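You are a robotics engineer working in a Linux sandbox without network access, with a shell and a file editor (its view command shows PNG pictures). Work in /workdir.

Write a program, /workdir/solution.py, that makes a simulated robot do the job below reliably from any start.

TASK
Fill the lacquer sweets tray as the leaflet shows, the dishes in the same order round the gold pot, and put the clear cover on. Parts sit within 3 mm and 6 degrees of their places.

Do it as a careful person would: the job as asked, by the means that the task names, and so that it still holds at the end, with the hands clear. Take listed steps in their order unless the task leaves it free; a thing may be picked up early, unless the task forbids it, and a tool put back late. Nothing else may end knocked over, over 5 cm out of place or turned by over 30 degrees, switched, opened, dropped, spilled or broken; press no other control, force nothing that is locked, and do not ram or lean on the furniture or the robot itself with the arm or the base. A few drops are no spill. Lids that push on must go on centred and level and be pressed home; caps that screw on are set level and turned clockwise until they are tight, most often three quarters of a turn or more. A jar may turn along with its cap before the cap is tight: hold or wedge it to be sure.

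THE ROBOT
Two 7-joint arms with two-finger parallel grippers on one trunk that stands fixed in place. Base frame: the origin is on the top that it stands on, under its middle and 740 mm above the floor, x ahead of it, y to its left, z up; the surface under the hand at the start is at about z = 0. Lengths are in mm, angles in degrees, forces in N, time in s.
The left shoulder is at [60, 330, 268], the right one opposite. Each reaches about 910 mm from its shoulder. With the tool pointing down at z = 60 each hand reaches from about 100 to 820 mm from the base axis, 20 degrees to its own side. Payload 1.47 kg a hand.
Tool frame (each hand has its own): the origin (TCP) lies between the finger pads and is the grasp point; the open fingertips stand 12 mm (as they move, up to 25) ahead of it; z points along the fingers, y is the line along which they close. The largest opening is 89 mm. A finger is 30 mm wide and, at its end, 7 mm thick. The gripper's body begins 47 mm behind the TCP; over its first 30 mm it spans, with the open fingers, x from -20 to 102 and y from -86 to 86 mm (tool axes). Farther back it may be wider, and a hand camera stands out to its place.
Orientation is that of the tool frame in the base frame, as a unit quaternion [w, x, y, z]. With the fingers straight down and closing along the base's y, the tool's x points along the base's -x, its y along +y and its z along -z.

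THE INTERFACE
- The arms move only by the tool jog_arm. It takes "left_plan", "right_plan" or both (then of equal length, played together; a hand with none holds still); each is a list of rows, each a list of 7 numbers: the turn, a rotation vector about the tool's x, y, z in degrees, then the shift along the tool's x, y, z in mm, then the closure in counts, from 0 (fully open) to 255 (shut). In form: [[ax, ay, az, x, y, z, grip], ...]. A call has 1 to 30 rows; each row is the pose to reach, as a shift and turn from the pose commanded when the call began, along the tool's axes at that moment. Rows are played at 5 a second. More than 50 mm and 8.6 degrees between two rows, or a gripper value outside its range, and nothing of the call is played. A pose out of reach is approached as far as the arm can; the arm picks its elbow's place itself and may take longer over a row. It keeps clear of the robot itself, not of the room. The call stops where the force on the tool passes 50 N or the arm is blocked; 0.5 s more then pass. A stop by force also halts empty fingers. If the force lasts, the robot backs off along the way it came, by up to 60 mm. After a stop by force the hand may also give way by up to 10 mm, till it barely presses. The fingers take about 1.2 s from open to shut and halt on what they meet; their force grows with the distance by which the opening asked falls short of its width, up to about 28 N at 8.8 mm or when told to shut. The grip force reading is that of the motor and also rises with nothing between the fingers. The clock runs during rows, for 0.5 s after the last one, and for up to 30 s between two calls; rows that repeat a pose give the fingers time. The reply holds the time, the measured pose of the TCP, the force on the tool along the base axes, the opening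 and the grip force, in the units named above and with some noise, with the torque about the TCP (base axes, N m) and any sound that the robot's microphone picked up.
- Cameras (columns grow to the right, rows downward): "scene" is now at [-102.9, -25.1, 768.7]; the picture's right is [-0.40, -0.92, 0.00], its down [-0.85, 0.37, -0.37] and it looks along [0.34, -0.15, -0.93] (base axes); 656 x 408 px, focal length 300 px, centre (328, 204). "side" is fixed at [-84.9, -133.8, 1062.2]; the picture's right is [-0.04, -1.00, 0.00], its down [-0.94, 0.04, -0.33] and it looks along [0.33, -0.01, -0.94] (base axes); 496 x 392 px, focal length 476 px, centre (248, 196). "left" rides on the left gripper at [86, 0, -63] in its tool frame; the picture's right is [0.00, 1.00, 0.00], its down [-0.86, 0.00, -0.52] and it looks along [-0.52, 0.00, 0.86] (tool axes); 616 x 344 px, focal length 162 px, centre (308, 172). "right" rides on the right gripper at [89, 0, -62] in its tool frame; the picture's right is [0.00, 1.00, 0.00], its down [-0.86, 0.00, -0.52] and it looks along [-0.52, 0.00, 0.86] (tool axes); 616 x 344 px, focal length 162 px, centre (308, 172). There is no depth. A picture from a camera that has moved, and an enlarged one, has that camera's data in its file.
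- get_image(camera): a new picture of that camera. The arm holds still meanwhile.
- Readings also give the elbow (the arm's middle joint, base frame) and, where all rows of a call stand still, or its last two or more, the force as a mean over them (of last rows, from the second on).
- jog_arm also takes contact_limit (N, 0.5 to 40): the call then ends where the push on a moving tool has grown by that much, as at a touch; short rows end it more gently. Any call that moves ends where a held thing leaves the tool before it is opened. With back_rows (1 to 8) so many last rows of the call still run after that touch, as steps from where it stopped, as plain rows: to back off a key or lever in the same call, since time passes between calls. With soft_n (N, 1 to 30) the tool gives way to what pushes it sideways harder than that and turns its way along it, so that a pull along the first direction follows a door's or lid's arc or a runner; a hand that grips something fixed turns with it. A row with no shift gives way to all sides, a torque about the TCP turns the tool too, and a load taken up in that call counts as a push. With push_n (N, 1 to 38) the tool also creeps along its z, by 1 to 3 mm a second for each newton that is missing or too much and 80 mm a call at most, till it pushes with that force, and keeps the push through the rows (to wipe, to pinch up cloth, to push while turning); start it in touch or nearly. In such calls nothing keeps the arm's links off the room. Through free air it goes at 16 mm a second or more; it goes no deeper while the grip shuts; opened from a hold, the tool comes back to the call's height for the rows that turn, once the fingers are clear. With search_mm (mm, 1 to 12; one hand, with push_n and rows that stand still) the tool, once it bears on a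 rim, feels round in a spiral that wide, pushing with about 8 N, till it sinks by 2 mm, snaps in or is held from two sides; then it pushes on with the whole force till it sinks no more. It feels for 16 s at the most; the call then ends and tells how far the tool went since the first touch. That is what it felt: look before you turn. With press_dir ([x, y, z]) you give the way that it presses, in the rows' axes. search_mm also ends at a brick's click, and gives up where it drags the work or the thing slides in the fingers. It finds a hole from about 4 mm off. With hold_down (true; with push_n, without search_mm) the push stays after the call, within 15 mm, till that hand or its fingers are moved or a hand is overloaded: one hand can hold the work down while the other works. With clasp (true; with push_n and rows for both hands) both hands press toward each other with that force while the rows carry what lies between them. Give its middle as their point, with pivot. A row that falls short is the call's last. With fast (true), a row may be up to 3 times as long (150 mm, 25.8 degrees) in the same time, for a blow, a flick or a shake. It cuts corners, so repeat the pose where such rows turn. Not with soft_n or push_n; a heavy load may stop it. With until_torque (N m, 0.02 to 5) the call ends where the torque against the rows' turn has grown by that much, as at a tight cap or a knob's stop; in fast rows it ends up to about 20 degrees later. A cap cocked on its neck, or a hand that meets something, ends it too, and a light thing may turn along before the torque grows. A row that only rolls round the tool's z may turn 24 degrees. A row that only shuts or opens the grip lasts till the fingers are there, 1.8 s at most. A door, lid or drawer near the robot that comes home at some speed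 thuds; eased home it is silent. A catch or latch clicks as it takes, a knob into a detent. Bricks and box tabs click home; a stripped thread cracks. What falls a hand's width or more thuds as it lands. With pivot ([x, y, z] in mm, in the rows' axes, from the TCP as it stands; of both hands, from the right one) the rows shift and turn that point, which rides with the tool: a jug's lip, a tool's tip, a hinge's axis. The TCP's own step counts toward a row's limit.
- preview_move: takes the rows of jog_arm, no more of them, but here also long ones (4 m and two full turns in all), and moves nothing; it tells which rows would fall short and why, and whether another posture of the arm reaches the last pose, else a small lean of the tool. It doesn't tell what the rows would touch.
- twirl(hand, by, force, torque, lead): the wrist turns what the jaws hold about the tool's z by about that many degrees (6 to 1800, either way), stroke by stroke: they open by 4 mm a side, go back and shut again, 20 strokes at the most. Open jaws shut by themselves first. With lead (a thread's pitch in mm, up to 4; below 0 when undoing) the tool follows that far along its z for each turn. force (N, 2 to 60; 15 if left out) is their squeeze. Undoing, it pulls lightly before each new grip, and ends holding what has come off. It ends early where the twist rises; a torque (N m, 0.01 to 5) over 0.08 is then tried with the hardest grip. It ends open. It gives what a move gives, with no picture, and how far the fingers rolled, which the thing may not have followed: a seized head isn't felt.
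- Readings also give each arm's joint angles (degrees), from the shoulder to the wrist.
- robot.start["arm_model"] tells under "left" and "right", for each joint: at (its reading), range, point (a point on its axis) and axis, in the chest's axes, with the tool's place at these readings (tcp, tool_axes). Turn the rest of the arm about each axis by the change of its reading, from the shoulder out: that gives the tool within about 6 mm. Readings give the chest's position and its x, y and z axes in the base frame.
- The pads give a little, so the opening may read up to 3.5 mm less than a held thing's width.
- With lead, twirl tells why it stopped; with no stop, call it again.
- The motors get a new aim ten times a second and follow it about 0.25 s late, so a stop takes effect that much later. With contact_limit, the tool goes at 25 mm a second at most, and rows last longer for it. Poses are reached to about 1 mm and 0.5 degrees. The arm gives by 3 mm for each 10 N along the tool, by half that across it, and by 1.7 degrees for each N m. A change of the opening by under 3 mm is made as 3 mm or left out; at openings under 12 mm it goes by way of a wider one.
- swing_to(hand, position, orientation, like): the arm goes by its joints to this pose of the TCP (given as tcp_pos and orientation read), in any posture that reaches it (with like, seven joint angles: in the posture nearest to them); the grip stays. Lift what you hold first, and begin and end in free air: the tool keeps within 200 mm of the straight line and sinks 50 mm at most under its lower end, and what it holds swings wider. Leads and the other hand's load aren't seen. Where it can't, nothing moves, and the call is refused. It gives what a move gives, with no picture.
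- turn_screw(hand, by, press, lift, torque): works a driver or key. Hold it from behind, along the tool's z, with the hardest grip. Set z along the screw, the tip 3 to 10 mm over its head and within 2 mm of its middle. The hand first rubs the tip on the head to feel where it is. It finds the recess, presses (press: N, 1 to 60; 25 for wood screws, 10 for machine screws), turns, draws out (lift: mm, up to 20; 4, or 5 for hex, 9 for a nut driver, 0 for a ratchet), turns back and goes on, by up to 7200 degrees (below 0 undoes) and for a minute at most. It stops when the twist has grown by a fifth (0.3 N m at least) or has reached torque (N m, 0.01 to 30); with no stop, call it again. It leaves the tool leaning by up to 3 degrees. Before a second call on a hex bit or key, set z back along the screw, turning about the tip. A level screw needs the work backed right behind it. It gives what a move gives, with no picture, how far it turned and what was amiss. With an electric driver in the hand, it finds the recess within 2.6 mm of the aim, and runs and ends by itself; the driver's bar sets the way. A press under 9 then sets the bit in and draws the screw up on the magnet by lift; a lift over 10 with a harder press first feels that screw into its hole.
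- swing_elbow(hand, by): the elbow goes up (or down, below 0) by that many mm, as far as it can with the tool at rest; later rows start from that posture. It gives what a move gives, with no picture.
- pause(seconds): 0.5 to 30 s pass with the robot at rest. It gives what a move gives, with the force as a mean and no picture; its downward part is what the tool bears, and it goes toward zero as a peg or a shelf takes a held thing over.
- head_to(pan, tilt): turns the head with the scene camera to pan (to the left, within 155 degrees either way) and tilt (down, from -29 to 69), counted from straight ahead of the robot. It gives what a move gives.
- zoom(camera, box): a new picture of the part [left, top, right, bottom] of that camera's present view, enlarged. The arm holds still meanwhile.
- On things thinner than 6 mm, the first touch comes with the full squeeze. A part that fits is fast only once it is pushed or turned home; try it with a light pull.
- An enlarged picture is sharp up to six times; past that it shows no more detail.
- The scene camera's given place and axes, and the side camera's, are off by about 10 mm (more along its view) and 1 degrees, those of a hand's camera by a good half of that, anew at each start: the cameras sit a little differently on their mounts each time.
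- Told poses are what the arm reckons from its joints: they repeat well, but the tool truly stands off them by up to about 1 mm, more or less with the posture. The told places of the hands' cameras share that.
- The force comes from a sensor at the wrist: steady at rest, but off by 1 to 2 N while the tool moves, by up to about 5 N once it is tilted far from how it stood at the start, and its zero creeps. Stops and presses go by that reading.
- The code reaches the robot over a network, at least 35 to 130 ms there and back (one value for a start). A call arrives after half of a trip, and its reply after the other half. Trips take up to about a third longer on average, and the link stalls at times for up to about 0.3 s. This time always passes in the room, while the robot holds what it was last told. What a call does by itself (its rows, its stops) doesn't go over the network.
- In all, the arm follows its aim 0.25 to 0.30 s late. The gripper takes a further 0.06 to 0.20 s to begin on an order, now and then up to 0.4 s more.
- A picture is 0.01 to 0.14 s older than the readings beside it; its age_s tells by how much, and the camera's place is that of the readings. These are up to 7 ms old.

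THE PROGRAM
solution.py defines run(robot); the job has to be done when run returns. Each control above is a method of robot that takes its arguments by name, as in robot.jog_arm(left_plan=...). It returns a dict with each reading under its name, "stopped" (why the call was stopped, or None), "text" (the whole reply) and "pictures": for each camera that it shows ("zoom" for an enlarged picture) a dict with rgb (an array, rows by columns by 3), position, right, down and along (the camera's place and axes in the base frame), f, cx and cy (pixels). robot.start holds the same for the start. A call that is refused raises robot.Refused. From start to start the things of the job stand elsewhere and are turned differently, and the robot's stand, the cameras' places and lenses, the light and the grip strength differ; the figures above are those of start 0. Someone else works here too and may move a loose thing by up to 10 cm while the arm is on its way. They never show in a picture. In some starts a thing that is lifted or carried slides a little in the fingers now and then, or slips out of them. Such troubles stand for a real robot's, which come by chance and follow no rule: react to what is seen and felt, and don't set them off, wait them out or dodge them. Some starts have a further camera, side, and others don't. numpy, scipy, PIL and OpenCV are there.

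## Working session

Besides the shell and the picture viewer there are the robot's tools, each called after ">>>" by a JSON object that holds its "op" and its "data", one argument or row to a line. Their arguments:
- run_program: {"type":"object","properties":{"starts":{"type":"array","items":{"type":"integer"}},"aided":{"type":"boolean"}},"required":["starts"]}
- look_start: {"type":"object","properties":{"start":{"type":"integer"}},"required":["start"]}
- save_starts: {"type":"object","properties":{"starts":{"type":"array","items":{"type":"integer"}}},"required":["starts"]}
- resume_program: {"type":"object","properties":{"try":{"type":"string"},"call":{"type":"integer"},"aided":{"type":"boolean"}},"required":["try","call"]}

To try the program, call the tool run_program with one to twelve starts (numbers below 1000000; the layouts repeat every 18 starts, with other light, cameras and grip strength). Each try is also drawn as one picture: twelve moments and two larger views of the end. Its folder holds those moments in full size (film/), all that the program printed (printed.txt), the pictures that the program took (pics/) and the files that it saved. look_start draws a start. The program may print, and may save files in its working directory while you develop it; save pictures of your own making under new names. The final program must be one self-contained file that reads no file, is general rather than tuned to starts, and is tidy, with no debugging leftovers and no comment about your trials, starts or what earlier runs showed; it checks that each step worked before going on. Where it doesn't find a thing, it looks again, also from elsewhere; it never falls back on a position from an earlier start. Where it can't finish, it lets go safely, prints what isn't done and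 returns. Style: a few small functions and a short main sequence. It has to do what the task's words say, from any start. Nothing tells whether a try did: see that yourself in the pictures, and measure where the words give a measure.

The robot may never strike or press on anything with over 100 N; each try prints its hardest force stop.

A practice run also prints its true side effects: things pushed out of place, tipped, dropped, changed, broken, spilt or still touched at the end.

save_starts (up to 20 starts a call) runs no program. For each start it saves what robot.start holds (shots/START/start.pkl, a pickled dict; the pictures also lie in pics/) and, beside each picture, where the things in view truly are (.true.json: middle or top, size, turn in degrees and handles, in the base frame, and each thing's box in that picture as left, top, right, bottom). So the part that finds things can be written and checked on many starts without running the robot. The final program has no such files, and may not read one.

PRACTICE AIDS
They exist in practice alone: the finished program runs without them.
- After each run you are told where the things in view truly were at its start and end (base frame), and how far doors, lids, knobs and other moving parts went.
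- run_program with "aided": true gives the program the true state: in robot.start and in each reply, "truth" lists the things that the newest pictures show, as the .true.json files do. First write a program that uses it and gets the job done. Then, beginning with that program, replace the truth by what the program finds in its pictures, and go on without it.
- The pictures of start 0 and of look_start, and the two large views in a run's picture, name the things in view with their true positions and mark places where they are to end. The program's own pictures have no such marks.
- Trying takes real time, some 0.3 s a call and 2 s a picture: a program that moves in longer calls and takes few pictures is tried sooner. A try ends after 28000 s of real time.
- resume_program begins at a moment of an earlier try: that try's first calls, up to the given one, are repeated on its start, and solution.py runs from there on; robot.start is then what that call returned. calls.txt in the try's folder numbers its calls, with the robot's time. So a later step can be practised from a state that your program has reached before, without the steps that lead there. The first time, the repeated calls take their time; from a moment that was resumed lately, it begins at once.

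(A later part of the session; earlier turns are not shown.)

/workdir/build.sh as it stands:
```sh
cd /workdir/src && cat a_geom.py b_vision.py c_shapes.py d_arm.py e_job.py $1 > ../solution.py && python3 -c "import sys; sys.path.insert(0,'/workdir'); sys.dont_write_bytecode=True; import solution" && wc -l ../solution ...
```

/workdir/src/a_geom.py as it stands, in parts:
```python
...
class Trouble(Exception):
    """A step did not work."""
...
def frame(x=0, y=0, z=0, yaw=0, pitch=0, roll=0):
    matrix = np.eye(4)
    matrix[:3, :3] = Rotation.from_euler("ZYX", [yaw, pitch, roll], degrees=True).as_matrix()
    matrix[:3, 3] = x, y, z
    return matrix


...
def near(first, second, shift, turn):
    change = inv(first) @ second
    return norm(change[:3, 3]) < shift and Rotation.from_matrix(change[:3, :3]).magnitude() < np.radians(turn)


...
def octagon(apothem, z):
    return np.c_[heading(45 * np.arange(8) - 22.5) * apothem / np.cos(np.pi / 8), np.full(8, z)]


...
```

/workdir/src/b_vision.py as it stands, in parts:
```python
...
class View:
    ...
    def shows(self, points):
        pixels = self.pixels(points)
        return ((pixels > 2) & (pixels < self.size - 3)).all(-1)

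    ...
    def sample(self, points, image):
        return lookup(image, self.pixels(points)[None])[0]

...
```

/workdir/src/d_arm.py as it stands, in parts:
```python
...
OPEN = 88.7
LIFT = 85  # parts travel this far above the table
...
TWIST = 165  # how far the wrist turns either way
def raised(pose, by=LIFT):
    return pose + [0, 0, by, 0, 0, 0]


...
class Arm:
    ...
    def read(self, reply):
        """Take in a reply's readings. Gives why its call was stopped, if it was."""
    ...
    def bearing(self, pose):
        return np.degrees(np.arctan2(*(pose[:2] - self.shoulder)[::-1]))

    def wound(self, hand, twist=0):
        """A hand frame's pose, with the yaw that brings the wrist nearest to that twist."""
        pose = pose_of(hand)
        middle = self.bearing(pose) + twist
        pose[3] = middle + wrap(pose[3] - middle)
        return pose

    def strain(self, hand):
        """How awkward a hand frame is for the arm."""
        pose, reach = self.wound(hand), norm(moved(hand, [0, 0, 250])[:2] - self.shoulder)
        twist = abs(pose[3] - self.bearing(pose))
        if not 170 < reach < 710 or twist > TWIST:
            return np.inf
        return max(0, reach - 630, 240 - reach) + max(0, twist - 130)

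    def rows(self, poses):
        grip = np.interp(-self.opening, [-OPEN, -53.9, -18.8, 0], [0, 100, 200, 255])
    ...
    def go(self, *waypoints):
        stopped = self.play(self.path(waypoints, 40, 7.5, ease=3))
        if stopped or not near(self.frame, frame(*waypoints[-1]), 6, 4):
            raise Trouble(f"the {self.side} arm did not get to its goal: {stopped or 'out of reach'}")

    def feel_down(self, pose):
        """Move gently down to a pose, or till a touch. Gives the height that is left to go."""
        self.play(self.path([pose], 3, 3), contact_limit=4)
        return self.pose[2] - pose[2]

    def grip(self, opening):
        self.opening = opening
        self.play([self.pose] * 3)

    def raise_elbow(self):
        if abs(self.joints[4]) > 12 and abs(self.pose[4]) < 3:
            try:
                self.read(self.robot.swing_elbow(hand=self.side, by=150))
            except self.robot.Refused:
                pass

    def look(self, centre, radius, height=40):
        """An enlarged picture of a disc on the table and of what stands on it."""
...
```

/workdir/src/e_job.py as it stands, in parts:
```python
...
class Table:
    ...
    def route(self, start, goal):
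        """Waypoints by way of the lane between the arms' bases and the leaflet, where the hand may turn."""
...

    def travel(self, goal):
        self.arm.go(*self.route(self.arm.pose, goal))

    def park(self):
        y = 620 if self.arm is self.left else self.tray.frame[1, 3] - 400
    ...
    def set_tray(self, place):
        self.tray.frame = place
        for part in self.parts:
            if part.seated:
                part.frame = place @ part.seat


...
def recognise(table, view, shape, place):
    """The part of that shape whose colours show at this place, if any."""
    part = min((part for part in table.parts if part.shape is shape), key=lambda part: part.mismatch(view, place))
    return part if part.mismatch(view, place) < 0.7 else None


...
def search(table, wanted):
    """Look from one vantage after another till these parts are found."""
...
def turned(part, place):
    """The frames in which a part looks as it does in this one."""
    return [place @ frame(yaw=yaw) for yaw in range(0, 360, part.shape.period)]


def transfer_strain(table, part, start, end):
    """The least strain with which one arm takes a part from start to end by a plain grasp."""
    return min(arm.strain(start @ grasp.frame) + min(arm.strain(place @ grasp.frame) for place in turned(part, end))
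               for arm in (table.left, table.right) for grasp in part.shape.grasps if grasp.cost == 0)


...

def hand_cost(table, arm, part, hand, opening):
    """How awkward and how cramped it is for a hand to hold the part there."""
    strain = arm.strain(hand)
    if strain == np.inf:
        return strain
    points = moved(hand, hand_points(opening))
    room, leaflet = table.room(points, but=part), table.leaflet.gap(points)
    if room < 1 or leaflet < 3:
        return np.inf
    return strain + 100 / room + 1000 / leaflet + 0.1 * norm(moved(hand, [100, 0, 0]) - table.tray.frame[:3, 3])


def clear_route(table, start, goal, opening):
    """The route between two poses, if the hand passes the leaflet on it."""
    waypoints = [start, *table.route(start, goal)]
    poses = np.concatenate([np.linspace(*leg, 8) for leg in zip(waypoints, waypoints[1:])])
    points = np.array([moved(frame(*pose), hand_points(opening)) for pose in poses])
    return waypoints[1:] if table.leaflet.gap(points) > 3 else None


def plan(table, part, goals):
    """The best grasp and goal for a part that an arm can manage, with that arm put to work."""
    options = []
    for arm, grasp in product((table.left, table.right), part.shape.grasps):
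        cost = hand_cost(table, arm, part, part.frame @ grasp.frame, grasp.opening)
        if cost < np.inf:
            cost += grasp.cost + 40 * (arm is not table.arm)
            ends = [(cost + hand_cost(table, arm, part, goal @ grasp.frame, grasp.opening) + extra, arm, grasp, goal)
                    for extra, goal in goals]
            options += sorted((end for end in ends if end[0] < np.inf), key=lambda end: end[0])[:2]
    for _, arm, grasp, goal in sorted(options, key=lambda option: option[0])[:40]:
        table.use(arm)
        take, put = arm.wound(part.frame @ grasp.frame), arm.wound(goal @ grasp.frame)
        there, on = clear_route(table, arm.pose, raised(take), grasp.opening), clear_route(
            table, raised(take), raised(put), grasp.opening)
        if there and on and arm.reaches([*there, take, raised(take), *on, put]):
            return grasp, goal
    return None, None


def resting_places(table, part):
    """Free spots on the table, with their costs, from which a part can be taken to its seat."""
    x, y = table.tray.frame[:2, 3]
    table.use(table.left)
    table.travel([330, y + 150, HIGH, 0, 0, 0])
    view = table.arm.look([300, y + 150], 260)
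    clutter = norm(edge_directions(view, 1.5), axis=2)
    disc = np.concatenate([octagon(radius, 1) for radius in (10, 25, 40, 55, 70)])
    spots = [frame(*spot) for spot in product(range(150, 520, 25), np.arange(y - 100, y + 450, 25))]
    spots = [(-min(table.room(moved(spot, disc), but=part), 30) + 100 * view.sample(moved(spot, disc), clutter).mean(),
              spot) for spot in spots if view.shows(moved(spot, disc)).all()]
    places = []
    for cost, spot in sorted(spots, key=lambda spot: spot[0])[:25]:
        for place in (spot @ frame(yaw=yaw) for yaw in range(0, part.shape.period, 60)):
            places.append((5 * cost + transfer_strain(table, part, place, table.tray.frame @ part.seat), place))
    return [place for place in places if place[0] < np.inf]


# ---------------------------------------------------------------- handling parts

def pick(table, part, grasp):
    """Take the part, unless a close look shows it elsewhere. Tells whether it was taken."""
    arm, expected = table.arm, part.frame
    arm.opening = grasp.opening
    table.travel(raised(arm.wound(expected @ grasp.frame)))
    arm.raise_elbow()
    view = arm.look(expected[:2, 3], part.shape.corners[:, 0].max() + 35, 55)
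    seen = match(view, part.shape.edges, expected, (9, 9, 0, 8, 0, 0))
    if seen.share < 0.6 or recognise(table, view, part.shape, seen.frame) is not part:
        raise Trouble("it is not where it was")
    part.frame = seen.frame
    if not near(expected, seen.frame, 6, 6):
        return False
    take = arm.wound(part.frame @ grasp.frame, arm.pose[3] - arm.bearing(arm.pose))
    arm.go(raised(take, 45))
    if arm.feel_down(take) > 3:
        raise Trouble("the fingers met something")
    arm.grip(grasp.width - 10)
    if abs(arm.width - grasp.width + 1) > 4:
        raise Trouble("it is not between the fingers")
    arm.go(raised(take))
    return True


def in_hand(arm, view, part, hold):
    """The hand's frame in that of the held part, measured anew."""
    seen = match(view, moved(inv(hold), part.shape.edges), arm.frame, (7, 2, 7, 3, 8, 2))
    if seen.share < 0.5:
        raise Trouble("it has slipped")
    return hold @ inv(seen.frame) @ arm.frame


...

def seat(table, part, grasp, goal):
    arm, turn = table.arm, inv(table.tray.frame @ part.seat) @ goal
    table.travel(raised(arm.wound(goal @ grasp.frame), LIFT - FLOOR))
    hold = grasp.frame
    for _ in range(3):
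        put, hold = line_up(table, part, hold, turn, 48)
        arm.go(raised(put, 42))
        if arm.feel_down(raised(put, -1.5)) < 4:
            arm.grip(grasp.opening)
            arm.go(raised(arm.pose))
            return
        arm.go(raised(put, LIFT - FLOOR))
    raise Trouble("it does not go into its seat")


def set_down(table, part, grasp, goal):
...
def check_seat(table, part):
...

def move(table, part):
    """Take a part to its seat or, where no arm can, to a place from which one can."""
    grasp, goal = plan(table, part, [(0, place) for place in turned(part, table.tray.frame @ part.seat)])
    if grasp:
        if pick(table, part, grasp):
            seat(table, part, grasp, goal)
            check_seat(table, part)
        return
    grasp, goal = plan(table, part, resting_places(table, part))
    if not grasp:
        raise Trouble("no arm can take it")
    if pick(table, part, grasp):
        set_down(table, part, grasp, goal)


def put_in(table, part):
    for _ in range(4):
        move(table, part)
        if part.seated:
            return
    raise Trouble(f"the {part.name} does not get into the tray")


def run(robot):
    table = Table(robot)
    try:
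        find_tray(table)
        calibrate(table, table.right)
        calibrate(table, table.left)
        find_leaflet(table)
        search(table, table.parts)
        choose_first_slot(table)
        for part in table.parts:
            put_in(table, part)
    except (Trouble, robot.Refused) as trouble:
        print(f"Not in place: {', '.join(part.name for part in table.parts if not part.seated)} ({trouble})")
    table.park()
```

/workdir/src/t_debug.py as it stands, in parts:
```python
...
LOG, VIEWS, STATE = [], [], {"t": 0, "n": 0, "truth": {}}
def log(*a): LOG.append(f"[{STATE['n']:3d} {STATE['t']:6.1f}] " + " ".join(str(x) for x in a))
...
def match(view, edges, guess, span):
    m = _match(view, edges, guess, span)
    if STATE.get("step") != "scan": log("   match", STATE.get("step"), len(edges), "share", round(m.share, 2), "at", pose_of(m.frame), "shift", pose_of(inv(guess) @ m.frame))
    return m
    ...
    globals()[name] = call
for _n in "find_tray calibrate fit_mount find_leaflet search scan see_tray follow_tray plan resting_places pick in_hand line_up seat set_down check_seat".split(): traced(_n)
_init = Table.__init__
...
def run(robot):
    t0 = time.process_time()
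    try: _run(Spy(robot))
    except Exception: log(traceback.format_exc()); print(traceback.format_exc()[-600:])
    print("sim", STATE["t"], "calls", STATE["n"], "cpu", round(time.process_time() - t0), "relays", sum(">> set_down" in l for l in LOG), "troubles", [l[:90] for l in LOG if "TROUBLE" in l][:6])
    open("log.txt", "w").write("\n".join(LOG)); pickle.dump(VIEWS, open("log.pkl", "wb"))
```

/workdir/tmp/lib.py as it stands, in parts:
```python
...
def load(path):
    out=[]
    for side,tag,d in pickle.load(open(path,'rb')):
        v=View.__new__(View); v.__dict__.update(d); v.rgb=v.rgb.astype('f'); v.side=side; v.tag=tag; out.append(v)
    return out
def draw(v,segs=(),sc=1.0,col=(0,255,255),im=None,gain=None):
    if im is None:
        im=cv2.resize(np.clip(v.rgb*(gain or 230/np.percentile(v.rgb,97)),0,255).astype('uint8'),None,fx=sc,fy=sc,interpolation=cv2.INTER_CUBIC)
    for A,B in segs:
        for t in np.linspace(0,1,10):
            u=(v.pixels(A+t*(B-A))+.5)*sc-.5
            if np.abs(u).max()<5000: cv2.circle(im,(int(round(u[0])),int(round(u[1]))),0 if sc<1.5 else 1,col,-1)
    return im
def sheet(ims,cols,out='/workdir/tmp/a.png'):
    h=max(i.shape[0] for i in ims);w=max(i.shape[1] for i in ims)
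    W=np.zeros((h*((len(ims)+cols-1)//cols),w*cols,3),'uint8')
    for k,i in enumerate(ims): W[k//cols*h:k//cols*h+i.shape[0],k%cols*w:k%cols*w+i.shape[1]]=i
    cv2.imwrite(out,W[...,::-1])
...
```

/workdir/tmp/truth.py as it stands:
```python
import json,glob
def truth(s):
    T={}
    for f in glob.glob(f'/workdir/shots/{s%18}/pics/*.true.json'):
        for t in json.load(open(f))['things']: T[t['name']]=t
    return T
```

View /workdir/runs/010_start0/film.png

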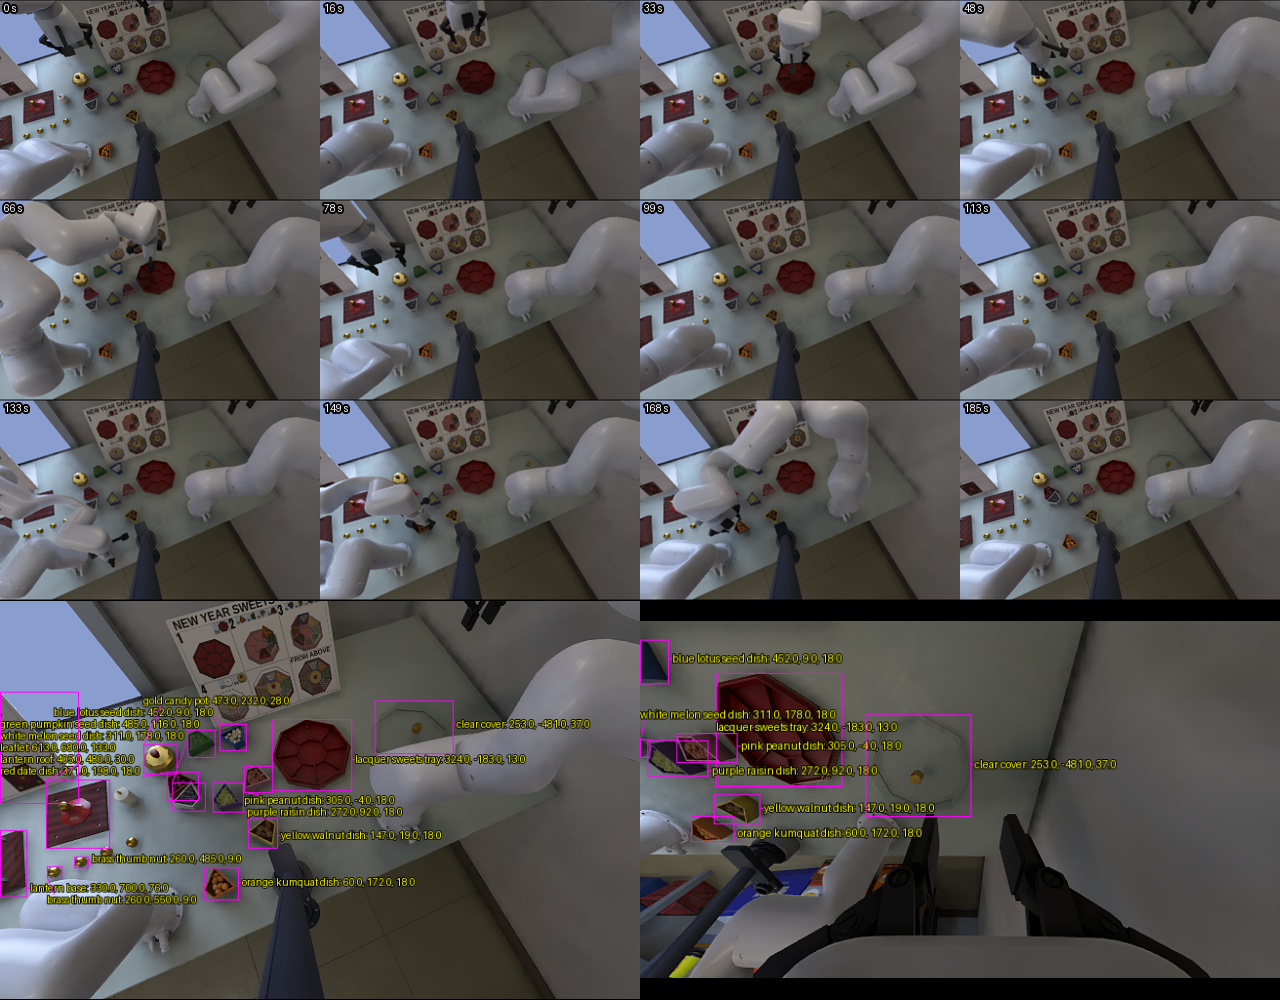

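```bash
cd /workdir/runs/010_start0 && cut -c1-230 log.txt | tail -32 | grep -v preview; tail -12 calls.txt | cut -c1-200; cd ../../tmp; python3 -c "
from lib import *
L=load('../runs/010_start0/log.pkl')
sheet([draw(v) for v in L[13:16]],3)"
```

```text
[ 85  117.4] >> pick orange dish
[ 86  124.4] jog_arm left 30 tcp [133.3, 185.1, 125.4] w 82.9 F [0.2, 0.0, -0.2] elb [-81.0, 477.0, 485.2] J [51, -53, 18, 172, 11, 72, -23] 
[ 87  125.8] jog_arm left 4 tcp [22.8, 185.1, 127.6] w 82.9 F [-0.1, 0.4, 0.0] elb [-47.9, 549.1, 439.1] J [70, -64, 30, 173, 28, 82, -6] 
[ 88  125.8] look 14
[ 88  125.8]    match pick 30 share 1.0 at [  30.9  200.2   -0.  -102.9   -0.    -0. ] shift [ 0.3  0.3 -0.  -1.1 -0.   0. ]
[ 89  127.5] jog_arm left 4 tcp [23.2, 184.3, 86.6] w 82.9 F [0.4, 0.5, -0.1] elb [-31.0, 530.0, 469.1] J [73, -56, 33, 177, 31, 70, -5] 
[ 90  132.6] jog_arm left 15 tcp [23.2, 184.0, 42.0] w 82.9 F [0.1, 0.2, 0.0] elb [267.2, 445.8, 448.0] J [139, -57, -63, 179, -52, 64, 52] 
[ 91  134.3] jog_arm left 3 tcp [23.2, 183.8, 42.3] w 70.5 F [0.1, 0.5, 1.6] elb [267.2, 445.8, 448.0] J [139, -57, -63, 179, -52, 64, 52] 
[ 92  135.9] jog_arm left 5 tcp [22.9, 184.4, 126.6] w 70.5 F [0.0, 0.3, -0.9] elb [289.9, 473.0, 390.1] J [140, -73, -45, 172, -34, 85, 53] 
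[ 92  135.9] >> set_down orange dish
[ 93  141.2] jog_arm left 23 tcp [154.9, 175.4, 126.2] w 70.5 F [0.4, 0.3, -1.0] elb [215.1, 567.8, 357.2] J [114, -78, -58, 165, -46, 92, 64] 
[ 94  147.8] jog_arm left 29 tcp [155.3, 174.5, 42.3] w 70.5 F [0.2, 0.6, 0.2] elb [219.0, 559.9, 371.0] J [114, -71, -79, 170, -65, 78, 64] stopped in row 29 (left hand): the force on the tool changed by as much as was asked; the
[ 95  149.5] jog_arm left 3 tcp [155.3, 174.5, 42.3] w 82.4 F [0.0, 0.5, -0.2] elb [219.0, 559.9, 371.0] J [114, -71, -79, 170, -65, 78, 64] 
[ 96  151.1] jog_arm left 5 tcp [154.9, 174.7, 126.9] w 82.4 F [0.2, 0.4, -0.4] elb [213.0, 569.1, 357.1] J [114, -78, -58, 165, -46, 91, 63] 
[ 96  151.1] >> plan orange dish
[ 97  156.8] jog_arm left 25 tcp [318.6, 620.5, 330.8] w 82.4 F [0.2, 0.3, -0.4] elb [-38.0, 592.0, 371.2] J [61, -76, -50, 111, -59, 120, 56] 
[ 98  158.3] swing_elbow left 0 tcp [319.1, 620.5, 330.2] w 82.4 F [0.2, 0.2, -0.2] elb [-62.1, 442.8, 515.0] J [28, -39, -55, 116, -31, 90, 31] 
[100  158.3]    plan right [ 0.   0.  45.4 90.   0.   0. ] to [ 394.4 -171.4    6.     9.4    0.     0. ]
[100  158.3] >> pick orange dish
[101  165.6] jog_arm right 30 tcp [284.0, 127.6, 145.5] w 66.1 F [0.0, 0.6, 0.0] elb [166.0, -251.0, 535.0] J [20, 18, 48, 115, -17, 54, 49] 
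[102  168.0] jog_arm right 9 tcp [149.7, 191.7, 131.2] w 66.1 F [0.1, 0.6, 0.0] elb [162.0, -206.1, 519.1] J [36, 25, 48, 110, -23, 54, 66] 
[103  169.1] swing_elbow right 0 tcp [150.2, 191.8, 131.2] w 66.1 F [-0.1, 0.7, 0.1] elb [145.9, -204.0, 524.0] J [42, 22, 41, 111, -18, 53, 63] 
[104  169.1] look 15
[104  169.1]    match pick 30 share 1.0 at [151.7 192.7   0.  -59.8  -0.   -0. ] shift [ 0.1  1.9  0.   0.2 -0.  -0. ]
[105  170.7] jog_arm right 4 tcp [151.4, 192.4, 89.8] w 66.1 F [0.1, 0.6, 0.0] elb [156.1, -188.2, 511.0] J [45, 27, 38, 113, -22, 48, 65] 
[106  174.3] jog_arm right 15 tcp [151.4, 192.3, 45.5] w 66.1 F [0.0, 0.6, -0.3] elb [167.8, -169.9, 493.9] J [47, 32, 35, 113, -26, 43, 67] 
[107  176.0] jog_arm right 3 tcp [151.2, 192.4, 45.7] w 44.1 F [0.1, 0.6, -0.2] elb [167.8, -169.9, 493.9] J [47, 32, 35, 113, -26, 43, 67] 
[107  176.0] TROUBLE in pick it is not between the fingers
[108  182.7] jog_arm right 30 tcp [306.8, -390.2, 259.5] w 44.1 F [-0.1, 0.6, -0.1] elb [-116.0, -328.8, 508.1] J [-3, -46, -8, 149, -6, 77, -14] 
[109  185.1] jog_arm right 9 tcp [319.8, -582.7, 330.4] w 44.1 F [-0.1, 0.5, -0.2] elb [-31.9, -339.9, 551.1] J [-9, -26, -28, 122, -12, 82, -32] 
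98 158.3 s swing_elbow
99 158.4 s preview_move
100 158.5 s preview_move
101 165.6 s jog_arm
102 168.0 s jog_arm
103 169.1 s swing_elbow
104 169.2 s zoom
105 170.7 s jog_arm
106 174.3 s jog_arm
107 176.0 s jog_arm
108 182.7 s jog_arm
109 185.1 s jog_arm
```

View /workdir/tmp/a.png

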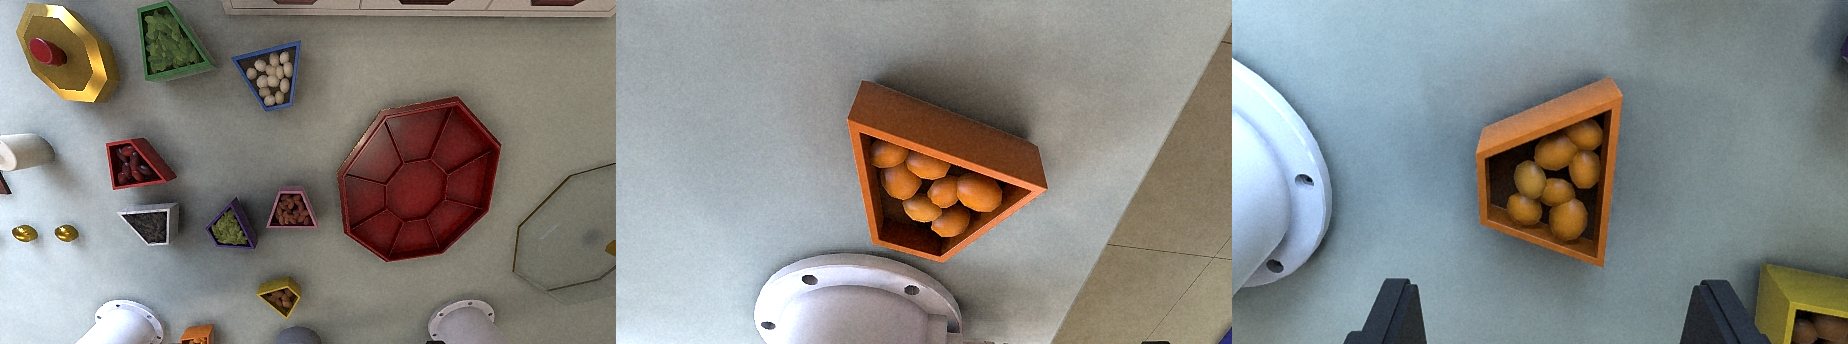

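```bash
cd /workdir/src && python3 - <<'E'
s=open('d_arm.py').read()
s=s.replace('''        twist = abs(pose[3] - self.bearing(pose))
        if not 170 < reach < 710 or twist > TWIST:
            return np.inf
        return max(0, reach - 630, 240 - reach) + max(0, twist - 130)
''','''        twist = abs(pose[3] - self.bearing(pose))
        across = -self.sign * pose[1]
        if not 170 < reach < 710 or twist > TWIST or (across > 0 and pose[0] < 140):
            return np.inf
        return max(0, reach - 630, 260 - reach) + max(0, twist - 130) + max(0, min(across + 100, 280 - pose[0]))
''')
open('d_arm.py','w').write(s)
s=open('e_job.py').read()
s=s.replace('''    def travel(self, goal):
        self.arm.go(*self.route(self.arm.pose, goal))
''','''    def travel(self, goal):
        start = raised(self.arm.pose, max(0, 120 - self.arm.pose[2]))
        self.arm.go(start, *self.route(start, goal))
''')
a=s.index('def transfer_strain'); b=s.index('def hand_cost')
s=s[:a]+s[b:]
s=s.replace('''def clear_route(''','''def transfer_cost(table, part, start, tray):
    """The least cost at which one arm takes a part from start to its seat by a plain grasp."""
    return min(hand_cost(table, arm, part, start @ grasp.frame, grasp.opening)
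               + min(arm.strain(place @ grasp.frame) for place in turned(part, tray @ part.seat))
               for arm in (table.left, table.right) for grasp in part.shape.grasps if grasp.cost == 0)


def choose_first_slot(table):
    """The tray's eight slots are alike: begin with the one that makes the dishes easiest to carry."""
    def cost(tray):
        return sum(min(500, transfer_cost(table, part, part.frame, tray)) for part in table.parts[:8])

    table.set_tray(min(turned(table.tray, table.tray.frame), key=cost))


def clear_route(''')
s=s.replace('''    for _, arm, grasp, goal in sorted(options, key=lambda option: option[0])[:40]:
''','''    options.sort(key=lambda option: option[0])
    for _, arm, grasp, goal in sorted(options, key=lambda option: option[1] is not options[0][1]):
''')
a=s.index('    disc = np.concatenate'); b=s.index('# ---------------------------------------------------------------- handling')
s=s[:a]+'''    disc = np.concatenate([octagon(radius, 1) for radius in (10, 25, 40, 52)])
    places = []
    for spot in product(range(150, 520, 20), np.arange(y - 100, y + 450, 20)):
        points = disc + [*spot, 0]
        room, edginess = table.room(points, but=part), view.sample(points, clutter).mean()
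        if room > 5 and edginess < 0.1 and view.shows(points).all():
            places += [(500 / room + 1000 * edginess + transfer_cost(table, part, place, table.tray.frame), place)
                       for place in (frame(*spot, 0, yaw) for yaw in range(0, part.shape.period, 60))]
    return sorted((place for place in places if place[0] < np.inf), key=lambda place: place[0])[:40]


'''+s[b:]
a=s.index('def pick('); b=s.index('def in_hand')
s=s[:a]+'''def approach(table, part, grasp):
    """Go over the part for a close look. Tells whether it stands where the plan has it."""
    arm, expected = table.arm, part.frame
    arm.opening = grasp.opening
    table.travel(raised(arm.wound(expected @ grasp.frame)))
    arm.raise_elbow()
    view = look_closely(arm, part)
    seen = match(view, part.shape.edges, expected, (9, 9, 0, 8, 0, 0))
    if seen.share < 0.6 or recognise(table, view, part.shape, seen.frame) is not part:
        raise Trouble("it is not where it was")
    part.frame = seen.frame
    return near(expected, seen.frame, 6, 6)


def look_closely(arm, part):
    return arm.look(part.frame[:2, 3], part.shape.corners[:, 0].max() + 35, 55)


def pick(arm, part, grasp, take):
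    """Grip the part and lift it. Gives the hand's frame in that of the part."""
    arm.go(raised(take, 45))
    if arm.feel_down(take) > 3:
        raise Trouble("the fingers met something")
    arm.grip(grasp.width - 10)
    if abs(arm.width - grasp.width + 1) > 4:
        raise Trouble("it is not between the fingers")
    hold = in_hand(arm, look_closely(arm, part), part, grasp.frame)
    arm.go(raised(take))
    return hold


def let_go(table, grasp, take):
    """Put down what is held where it was taken, and draw the hand up."""
    arm = table.arm
    if arm.width > grasp.width - 5 and arm.opening < grasp.width and not near(arm.frame, frame(*take), 10, 10):
        arm.go(np.r_[arm.pose[:2], max(arm.pose[2], take[2] + LIFT), arm.pose[3:]])
        table.travel(raised(take))
        arm.feel_down(raised(take, -2))
    arm.grip(max(grasp.opening, min(OPEN, arm.width + 10)))
    arm.go(np.r_[arm.pose[:2], take[2] + LIFT, arm.pose[3:]])


'''+s[b:]
s=s.replace('''def seat(table, part, grasp, goal):''','''def seat(table, part, grasp, hold, goal):''').replace('''    hold = grasp.frame
    for _ in range(3):''','''    for _ in range(3):''')
a=s.index('def move('); b=s.index('def run(')
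s=s[:a]+'''def move(table, part):
    """Take a part to its seat or, where no arm can, to a place from which one can."""
    grasp, goal = plan(table, part, [(0, place) for place in turned(part, table.tray.frame @ part.seat)])
    direct = grasp is not None
    if not direct:
        grasp, goal = plan(table, part, resting_places(table, part))
    if grasp is None:
        raise Trouble("no arm can take it")
    if not approach(table, part, grasp):
        return
    arm = table.arm
    take = arm.wound(part.frame @ grasp.frame, arm.pose[3] - arm.bearing(arm.pose))
    try:
        hold = pick(arm, part, grasp, take)
        if direct:
            seat(table, part, grasp, hold, goal)
        else:
            set_down(table, part, grasp, goal)
    except (Trouble, arm.robot.Refused):
        let_go(table, grasp, take)
        raise
    if direct:
        check_seat(table, part)


def put_in(table, part):
    for _ in range(8):
        try:
            move(table, part)
        except Trouble as trouble:
            print(f"The {part.name}: {trouble}. Looking for it again.")
            search(table, [part])
        if part.seated:
            return
    raise Trouble(f"the {part.name} does not get into the tray")


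'''+s[b:]
open('e_job.py','w').write(s)
s=open('t_debug.py').read()
s=s.replace("resting_places pick","resting_places approach let_go pick").replace('''    except Exception: log(''','''    except Exception: log(''').replace(''', "troubles", [l[:90] for l in LOG if "TROUBLE" in l][:6])''',''')''')
open('t_debug.py','w').write(s)
E
sh ../build.sh t_debug.py
```

```text
914 ../solution.py
```

>>> {"op": "run_program", "data": {
  "starts": [0]
}}

```text
start 0: the program ran to its end; ended at 586 s after 319 calls; force stops 0; side effects: none; picture: runs/011_start0/film.png
truly, at the start (base frame, mm): lacquer sweets tray middle [324.0, -183.0, 13.0], turned -81.0 degrees; red date dish middle [366.0, 199.0, 18.0], turned -172.0 degrees; white melon seed dish middle [279.0, 201.0, 18.0], turned 4.0 degrees; green pumpkin seed dish middle [485.0, 116.0, 18.0], turned -169.0 degrees; orange kumquat dish middle [31.0, 200.0, 18.0], turned -103.0 degrees; blue lotus seed dish middle [452.0, 9.0, 18.0], turned 11.0 degrees; pink peanut dish middle [305.0, -4.0, 18.0], turned 179.0 degrees; yellow walnut dish middle [147.0, 19.0, 18.0], turned 130.0 degrees; purple raisin dish middle [272.0, 92.0, 18.0], turned -72.0 degrees; gold candy pot middle [473.0, 232.0, 28.0], turned -4.0 degrees; clear cover middle [253.0, -481.0, 37.0], turned 17.0 degrees; leaflet middle [608.0, -153.0, 133.0], turned -90.0 degrees; battery candle middle [380.0, 335.0, 37.0], turned 90.0 degrees; brass thumb nut middle [260.0, 355.0, 9.0], turned 90.0 degrees
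truly, at the end (base frame, mm): lacquer sweets tray middle [324.0, -183.0, 13.0], turned -81.0 degrees; red date dish middle [383.0, -225.0, 24.0], turned -35.0 degrees; white melon seed dish middle [395.0, -172.0, 24.0], turned 9.0 degrees; green pumpkin seed dish middle [366.0, -126.0, 24.0], turned 54.0 degrees; orange kumquat dish middle [311.0, -112.0, 24.0], turned 99.0 degrees; blue lotus seed dish middle [266.0, -142.0, 24.0], turned 144.0 degrees; pink peanut dish middle [253.0, -195.0, 24.0], turned -171.0 degrees; yellow walnut dish middle [283.0, -241.0, 24.0], turned -125.0 degrees; purple raisin dish middle [337.0, -254.0, 24.0], turned -80.0 degrees; gold candy pot middle [324.0, -183.0, 34.0], turned -36.0 degrees; clear cover middle [325.0, -183.0, 53.0], turned 100.0 degrees; lantern base middle [330.0, 700.0, 76.0], turned -90.0 degrees; brass thumb nut middle [260.0, 550.0, 9.0], turned 90.0 degrees; brass thumb nut middle [260.0, 485.0, 9.0], turned 90.0 degrees; lantern roof middle [405.0, 480.0, 30.0], turned -95.0 degrees; leaflet middle [613.0, 680.0, 133.0], turned -90.0 degrees
The cover: it is not in its seat. Looking for it again.
The cover: it is not where it was. Looking for it again.
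The cover: it is not where it was. Looking for it again.
The cover: it is not where it was. Looking for it again.
The cover: it is not where it was. Looking for it again.
The cover: it is not where it was. Looking for it again.
The cover: it is not where it was. Looking for it again.
The cover: it is not where it was. Looking for it again.
Not in place: cover (the cover does not get into the tray)
sim 586.2 calls 319 cpu 22 relays 0
```

```bash
cd /workdir/runs/011_start0 && grep -n ">> plan" log.txt | head -3; awk '/>> plan green/,/>> plan white/' log.txt | cut -c1-200; grep "SEAT" log.txt;  awk '/>> plan pot/,/TROUBLE/' log.txt | cut -c1-160 | grep -v "look\|>> "
```

```text
67:[ 38   96.6] >> plan orange dish
106:[ 58  137.6] >> plan green dish
145:[ 78  168.2] >> plan white dish
[ 58  137.6] >> plan green dish
[ 59  137.6] preview left left hand would fall short: row 10 (row 10: joint 1 at its end (1 is at the shoulder); short by 32.0 mm and 0.0 degrees; another posture of the arm reaches the last pose)
[ 60  137.6] preview left left hand would fall short: row 8, 9 (row 8: the arm would meet the robot's body; short by 16.0 mm and 39.0 degrees; another posture of the arm reaches the last pose)
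[ 61  137.6] preview left left hand would fall short: row 8, 9, 10 (row 8: joint 1 at its end (1 is at the shoulder); short by 24.0 mm and 12.0 degrees; another posture of the arm reaches the last pos
[ 62  137.6] preview left every row is in reach
[ 62  137.6]    plan left [ -0.    7.7  49.2 -90.  -20.    0. ] to [ 365.3 -124.7    6.    54.5    0.     0. ]
[ 62  137.6] >> approach green dish
[ 63  143.2] jog_arm left 19 tcp [486.8, 106.9, 133.4] w 66.4 F [0.3, 0.3, -0.3] elb [120.1, 153.0, 500.0] J [85, 33, -60, 108, 13, 68, 121] 
[ 64  143.2] look 18
[ 64  143.2]    match approach 30 share 1.0 at [ 485.6  115.4   -0.  -169.4    0.     0. ] shift [-0.3  0.4 -0.   0.1  0.   0. ]
[ 64  143.2] >> pick green dish
[ 65  144.2] jog_arm left 1 tcp [488.2, 108.7, 95.1] w 66.4 F [0.3, 0.5, 0.1] elb [126.9, 142.1, 489.0] J [83, 36, -57, 110, 16, 63, 120] 
[ 66  148.0] jog_arm left 16 tcp [486.3, 107.2, 49.4] w 66.4 F [-0.2, 0.2, -0.1] elb [137.9, 127.0, 471.0] J [80, 40, -52, 111, 19, 58, 119] 
[ 67  149.8] jog_arm left 3 tcp [486.1, 107.0, 49.2] w 53.6 F [-0.5, 0.3, 0.2] elb [137.9, 127.0, 471.0] J [80, 40, -52, 111, 19, 58, 119] 
[ 68  149.8] look 19
[ 68  149.8]    match in_hand 30 share 1.0 at [485.3 107.7  47.4 101.7 -18.1  -1.8] shift [ 0.2  0.6 -2.   1.1  1.8 -1.8]
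[ 68  149.8]    hold [ -0.7   8.6  51.  -91.2 -21.8   2.3]
[ 69  151.8] jog_arm left 5 tcp [486.4, 108.6, 134.8] w 53.6 F [0.0, 0.7, -0.8] elb [117.9, 153.9, 501.1] J [86, 33, -60, 108, 13, 68, 121] 
[ 69  151.8] >> seat green dish
[ 70  158.6] jog_arm left 30 tcp [360.2, -120.7, 134.2] w 53.6 F [0.1, 0.2, -1.2] elb [70.9, 214.0, 541.8] J [103, 15, -46, 128, 6, 23, 20] 
[ 70  158.6] >> line_up green dish
[ 71  158.6] look 20
[ 71  158.6]    match in_hand 30 share 1.0 at [ 359.2 -121.   134.5  -35.9  -20.7    1.2] shift [-0.5 -0.8  0.5 -0.5 -0.5  1.2]
[ 71  158.6]    hold [  0.1   8.   50.7 -90.6 -21.2   0.8]
[ 71  158.6]    match see_tray 75 share 0.73 at [ 323.5 -183.6   -0.    99.5   -0.     0. ] shift [-0.2  0.1 -0.   0.   0.  -0. ]
[ 72  159.7] jog_arm left 1 tcp [358.0, -120.5, 104.5] w 53.6 F [0.0, -0.2, -1.0] elb [68.9, 195.1, 533.0] J [102, 19, -43, 130, 8, 17, 20] 
[ 73  159.7] look 21
[ 73  159.7]    match in_hand 30 share 1.0 at [ 359.1 -120.1  104.9  -35.7  -21.4    0.3] shift [ 0.7  1.   0.1  0.1  0.1 -0.5]
[ 73  159.7]    hold [ -0.9   8.6  50.3 -90.8 -21.4   1.4]
[ 73  159.7]    match see_tray 88 share 0.74 at [ 323.4 -183.6   -0.    99.6   -0.     0. ] shift [-0.1  0.1 -0.   0.  -0.   0. ]
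[ 74  160.7] jog_arm left 1 tcp [357.8, -120.1, 98.4] w 53.6 F [0.2, 0.4, -1.3] elb [69.1, 190.0, 531.0] J [101, 20, -42, 130, 8, 17, 19] 
[ 75  164.9] jog_arm left 15 tcp [357.8, -121.0, 55.9] w 53.6 F [-0.2, 0.6, 0.2] elb [73.1, 162.0, 512.9] J [96, 26, -36, 129, 16, 12, 14] stopped in row 15 (left hand): the force on the tool changed 
[ 76  166.6] jog_arm left 3 tcp [357.8, -121.0, 55.8] w 66.1 F [0.2, 0.3, -0.5] elb [73.1, 162.0, 512.9] J [96, 26, -36, 129, 16, 12, 14] 
[ 77  168.2] jog_arm left 5 tcp [357.7, -120.8, 141.2] w 66.1 F [-0.1, 0.2, -0.2] elb [65.0, 216.8, 543.0] J [108, 14, -50, 128, 3, 24, 23] 
[ 77  168.2] >> check_seat green dish
[ 78  168.2] look 22
[ 78  168.2]    match see_tray 108 share 0.83 at [ 323.6 -183.6   -0.    99.6   -0.     0. ] shift [ 0.  -0.2 -0.   0.  -0.  -0. ]
[ 78  168.2]    match check_seat 30 share 1.0 at [ 363.6 -125.9    4.8   54.8    2.     2.1] shift [-1.8  0.8 -1.2  0.2  2.   2.1]
[ 78  168.2]    SEAT green dish [ 50.2 -49.1   4.8 -44.8   2.    2.1] r 70.2
[ 78  168.2] >> plan white dish
[ 58  137.6]    SEAT orange dish [73.   0.7  6.1 -0.5 -0.7  0.4] r 73.0
[ 78  168.2]    SEAT green dish [ 50.2 -49.1   4.8 -44.8   2.    2.1] r 70.2
[100  198.6]    SEAT white dish [ -0.3 -72.    4.9 -90.    0.5   1.1] r 72.0
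[118  229.8]    SEAT red dish [ -51.5  -50.8    4.3 -134.9    0.2   -0.9] r 72.3
[140  260.9]    SEAT purple dish [-71.7   0.6   4.2 179.6   1.2  -1.4] r 71.7
[159  294.8]    SEAT yellow dish [-49.9  51.3   4.6 134.8  -0.1  -1. ] r 71.5
[176  319.1]    SEAT pink dish [ 1.1 71.9  4.4 88.6  0.4 -1.1] r 71.9
[195  348.4]    SEAT blue dish [50.6 50.2  5.1 45.   1.   1. ] r 71.2
[216  381.7]    SEAT pot [-0.2  0.2  7.8 -0.7 -0.5  0. ] r 0.3
[196  348.4] preview left left hand would fall short: row 3, 4, 5, 6, 7, 8, 9, 10, 11 (row 3: the arm would meet the robot's body; short by 13.0 mm and 18.0 deg
[197  348.4] preview left left hand would fall short: row 3, 4, 5, 6, 7, 8, 9, 10, 11 (row 3: the arm would meet the robot's body; short by 13.0 mm and 18.0 deg
[198  348.4] preview left left hand would fall short: row 8, 9, 10, 11 (row 8: the arm would meet the robot's body; short by 31.0 mm and 48.0 degrees; another p
[199  348.4] preview left every row is in reach
[199  348.4]    plan left [  0.    0.   60.7 -90.    0.    0. ] to [ 324.1 -184.     6.   -35.1   -0.    -0. ]
[200  356.6] jog_arm left 30 tcp [363.0, 232.9, 145.7] w 44.7 F [0.0, 0.2, -0.2] elb [11.2, 396.1, 553.9] J [40, -25, -22, 154, -12, 50, -67] 
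[201  358.1] jog_arm left 4 tcp [472.4, 232.7, 146.4] w 44.7 F [0.1, 0.3, -0.5] elb [100.9, 327.1, 563.1] J [42, -3, -28, 134, -2, 48, -80] 
[202  358.1]    match approach 40 share 1.0 at [473.3 233.1   0.   -4.4   0.    0. ] shift [ 0.8  0.3  0.   0.2 -0.   0. ]
[203  359.7] jog_arm left 4 tcp [472.5, 232.7, 105.4] w 44.7 F [-0.1, 0.6, -0.4] elb [120.0, 309.9, 559.1] J [41, 2, -28, 137, 1, 41, -82] 
[204  363.4] jog_arm left 15 tcp [473.1, 233.1, 60.6] w 44.7 F [0.0, 0.3, -0.8] elb [147.0, 286.9, 548.9] J [40, 9, -26, 138, 8, 34, -87] 
[205  365.2] jog_arm left 3 tcp [473.1, 233.1, 60.7] w 20.9 F [-0.1, 0.0, -0.6] elb [147.1, 287.9, 548.8] J [40, 9, -26, 138, 8, 34, -87] 
[206  365.2]    match in_hand 40 share 0.82 at [472.8 232.1  62.5 -94.2   1.3  -0.1] shift [ 1.  -0.2  1.8  0.3  1.3 -0.1]
[206  365.2]    hold [  0.2   1.   58.9 -90.3  -1.3   0.1]
[207  367.0] jog_arm left 5 tcp [473.5, 233.4, 146.1] w 20.9 F [-0.2, 0.5, -1.9] elb [102.0, 326.2, 562.8] J [40, -2, -27, 134, -1, 48, -80] 
[208  372.5] jog_arm left 24 tcp [326.0, -185.0, 146.2] w 20.9 F [0.1, 0.5, -1.7] elb [136.1, 175.8, 510.9] J [64, 25, -2, 97, 2, 57, -63] 
[209  372.5]    match in_hand 40 share 0.82 at [ 325.9 -184.7  146.3 -125.1   -0.8    0.1] shift [-0.2 -0.2  0.1 -0.2 -0.4 -0. ]
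[209  372.5]    hold [  0.5   0.7  58.7 -90.1  -0.9   0.1]
[209  372.5]    match see_tray 172 share 0.95 at [ 324.2 -182.6    0.   100.     0.    -0. ] shift [ 1.4 -0.3  0.   0.1  0.   0. ]
[210  373.6] jog_arm left 1 tcp [325.5, -182.9, 114.6] w 20.9 F [-0.3, 0.5, -0.9] elb [140.0, 168.9, 505.1] J [64, 27, -2, 100, 1, 53, -63] 
[211  373.6]    match in_hand 40 share 0.88 at [ 324.7 -182.3  112.9 -124.9    0.2   -0.4] shift [-0.  -1.  -1.7 -0.1  0.7 -0.7]
[211  373.6]    hold [  1.4   0.7  60.5 -90.   -1.6   0.8]
[211  373.6]    match see_tray 187 share 0.93 at [ 323.9 -182.9    0.   100.     0.    -0. ] shift [-0.2  0.3  0.  -0.   0.   0. ]
[212  374.7] jog_arm left 1 tcp [325.5, -182.1, 107.3] w 20.9 F [-0.2, 0.5, -1.3] elb [142.2, 170.1, 504.9] J [63, 27, -1, 102, 2, 50, -65] 
[213  378.4] jog_arm left 15 tcp [325.0, -181.8, 68.8] w 20.9 F [-0.1, 0.6, -1.9] elb [149.0, 158.1, 494.1] J [63, 30, -1, 103, 2, 45, -64] stopped in row 15 (l
[214  380.0] jog_arm left 3 tcp [324.5, -183.0, 68.8] w 45.5 F [0.1, 0.2, -0.8] elb [149.0, 158.1, 494.1] J [63, 30, -1, 103, 2, 45, -64] 
[215  381.7] jog_arm left 5 tcp [324.9, -182.7, 154.0] w 45.5 F [-0.1, 0.4, -0.4] elb [136.0, 185.0, 517.0] J [62, 23, 0, 99, 1, 56, -63] 
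[216  381.7]    match see_tray 252 share 0.97 at [ 324.1 -183.1    0.    99.9    0.    -0. ] shift [-0.2 -0.1 -0.  -0.1  0.   0. ]
[216  381.7]    match check_seat 40 share 1.0 at [ 323.9 -183.3    7.8   99.2   -0.5    0. ] shift [-0.2  0.2  1.8 -0.7 -0.5  0. ]
[216  381.7]    SEAT pot [-0.2  0.2  7.8 -0.7 -0.5  0. ] r 0.3
[217  388.7] jog_arm left 30 tcp [320.2, 519.8, 308.8] w 45.5 F [0.3, -0.1, -0.4] elb [-82.0, 380.0, 525.1] J [9, -38, -33, 131, -20, 83, 13] 
[218  390.4] jog_arm left 5 tcp [319.6, 620.1, 331.1] w 45.5 F [-0.2, 0.2, -0.5] elb [-28.0, 371.9, 549.2] J [4, -25, -42, 117, -17, 82, 18] 
[219  391.4] swing_elbow left 0 tcp [319.7, 619.6, 330.0] w 45.5 F [-0.3, 0.2, -0.4] elb [-20.0, 360.0, 553.0] J [-2, -24, -38, 118, -14, 81, 15] 
[220  391.4] preview right every row is in reach
[220  391.4]    plan right [ 0.   0.  78.5 45.   0.   0. ] to [ 324.1 -183.1   16.    99.9    0.    -0. ]
[221  395.9] jog_arm right 14 tcp [252.0, -481.4, 163.8] w 48.7 F [0.3, 0.5, 0.0] elb [-138.0, -332.1, 490.9] J [-7, -50, -30, 163, -25, 65, -79] 
[222  397.0] swing_elbow right 0 tcp [252.6, -481.2, 163.8] w 48.7 F [0.1, 0.8, -0.3] elb [-114.8, -292.0, 506.1] J [-18, -46, -20, 164, -16, 62, -86] 
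[223  397.0]    match approach 72 share 0.88 at [ 253.6 -481.3   -0.    17.1   -0.    -0. ] shift [ 1.1  0.4  0.  -0.4 -0.   0. ]
[224  398.6] jog_arm right 4 tcp [253.2, -481.8, 123.1] w 48.7 F [0.1, 0.6, -0.1] elb [-94.2, -300.0, 521.0] J [-18, -41, -22, 168, -18, 53, -86] 
[225  402.3] jog_arm right 15 tcp [253.2, -480.6, 78.2] w 48.7 F [0.3, 0.5, -0.3] elb [-59.1, -314.0, 540.9] J [-18, -33, -25, 172, -21, 40, -86] 
[226  404.3] jog_arm right 3 tcp [254.1, -481.0, 78.4] w 24.1 F [0.0, 0.8, -0.1] elb [-58.0, -314.9, 541.1] J [-18, -32, -25, 172, -20, 40, -86] 
[227  404.3]    match in_hand 72 share 0.96 at [ 253.5 -481.8   78.8   62.1   -0.1   -0.1] shift [-1.   0.2  0.4  0.3  0.   0.1]
[227  404.3]    hold [ 0.8  0.6 78.1 44.7 -0.  -0.1]
[228  406.2] jog_arm right 5 tcp [252.7, -481.2, 163.8] w 24.1 F [0.1, 0.7, -2.1] elb [-117.1, -294.1, 505.0] J [-17, -47, -21, 164, -17, 62, -86] 
[229  410.6] jog_arm right 19 tcp [325.7, -183.1, 173.8] w 24.1 F [0.2, 0.6, -2.0] elb [-24.1, -384.0, 548.2] J [32, -30, -3, 154, -1, 56, -114] 
[230  410.6]    match in_hand 72 share 0.92 at [ 325.8 -183.3  173.9  144.5   -0.2   -0.2] shift [-0.2  0.1  0.1  0.  -0.1 -0. ]
[230  410.6]    hold [ 1.1  0.7 78.  44.7  0.  -0.1]
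[230  410.6]    match see_tray 258 share 0.84 at [ 324.5 -183.3    0.   100.3    0.    -0. ] shift [-0.3 -0.4  0.   0.3 -0.  -0. ]
[231  411.8] jog_arm right 1 tcp [324.3, -183.1, 142.4] w 24.1 F [0.1, 0.4, -2.0] elb [-10.2, -376.0, 553.8] J [32, -26, -3, 157, -2, 49, -115] 
[232  411.8]    match in_hand 72 share 0.97 at [ 323.7 -182.9  142.1  145.1   -0.1   -0. ] shift [ 0.6  0.2 -0.3 -0.   0.  -0. ]
[232  411.8]    hold [ 0.8  0.1 78.3 44.8 -0.  -0.1]
[232  411.8]    match see_tray 252 share 0.77 at [ 324.4 -183.4    0.   100.3    0.    -0. ] shift [-0.1  0.2  0.  -0.  -0.  -0. ]
[233  412.9] jog_arm right 1 tcp [324.1, -182.7, 135.3] w 24.1 F [0.7, 0.8, -1.8] elb [-5.9, -374.1, 554.9] J [32, -26, -3, 158, -2, 48, -115] 
[234  417.1] jog_arm right 15 tcp [323.5, -182.8, 94.6] w 24.1 F [0.4, 0.8, -1.7] elb [20.0, -358.1, 562.0] J [32, -20, -3, 161, -2, 38, -114] stopped in row 15
[235  418.7] jog_arm right 3 tcp [323.7, -182.7, 94.5] w 49.6 F [0.4, 0.7, -0.2] elb [21.1, -357.1, 562.0] J [32, -19, -3, 161, -2, 38, -114] 
[236  420.4] jog_arm right 5 tcp [323.9, -182.2, 179.3] w 49.3 F [0.4, 0.8, -0.2] elb [-27.0, -386.9, 546.7] J [32, -31, -2, 154, -2, 57, -114] 
[237  420.4]    match see_tray 258 share 0.93 at [ 324.3 -183.3    0.   100.3    0.    -0. ] shift [ 0.1  0.1 -0.  -0.  -0.   0. ]
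[237  420.4]    match check_seat 72 share 0.79 at [ 329.8 -186.5   17.2   99.9   -0.1   -0. ] shift [-4.1 -4.9  1.2 -0.4 -0.1 -0. ]
[237  420.4] TROUBLE in check_seat it is not in its seat
```

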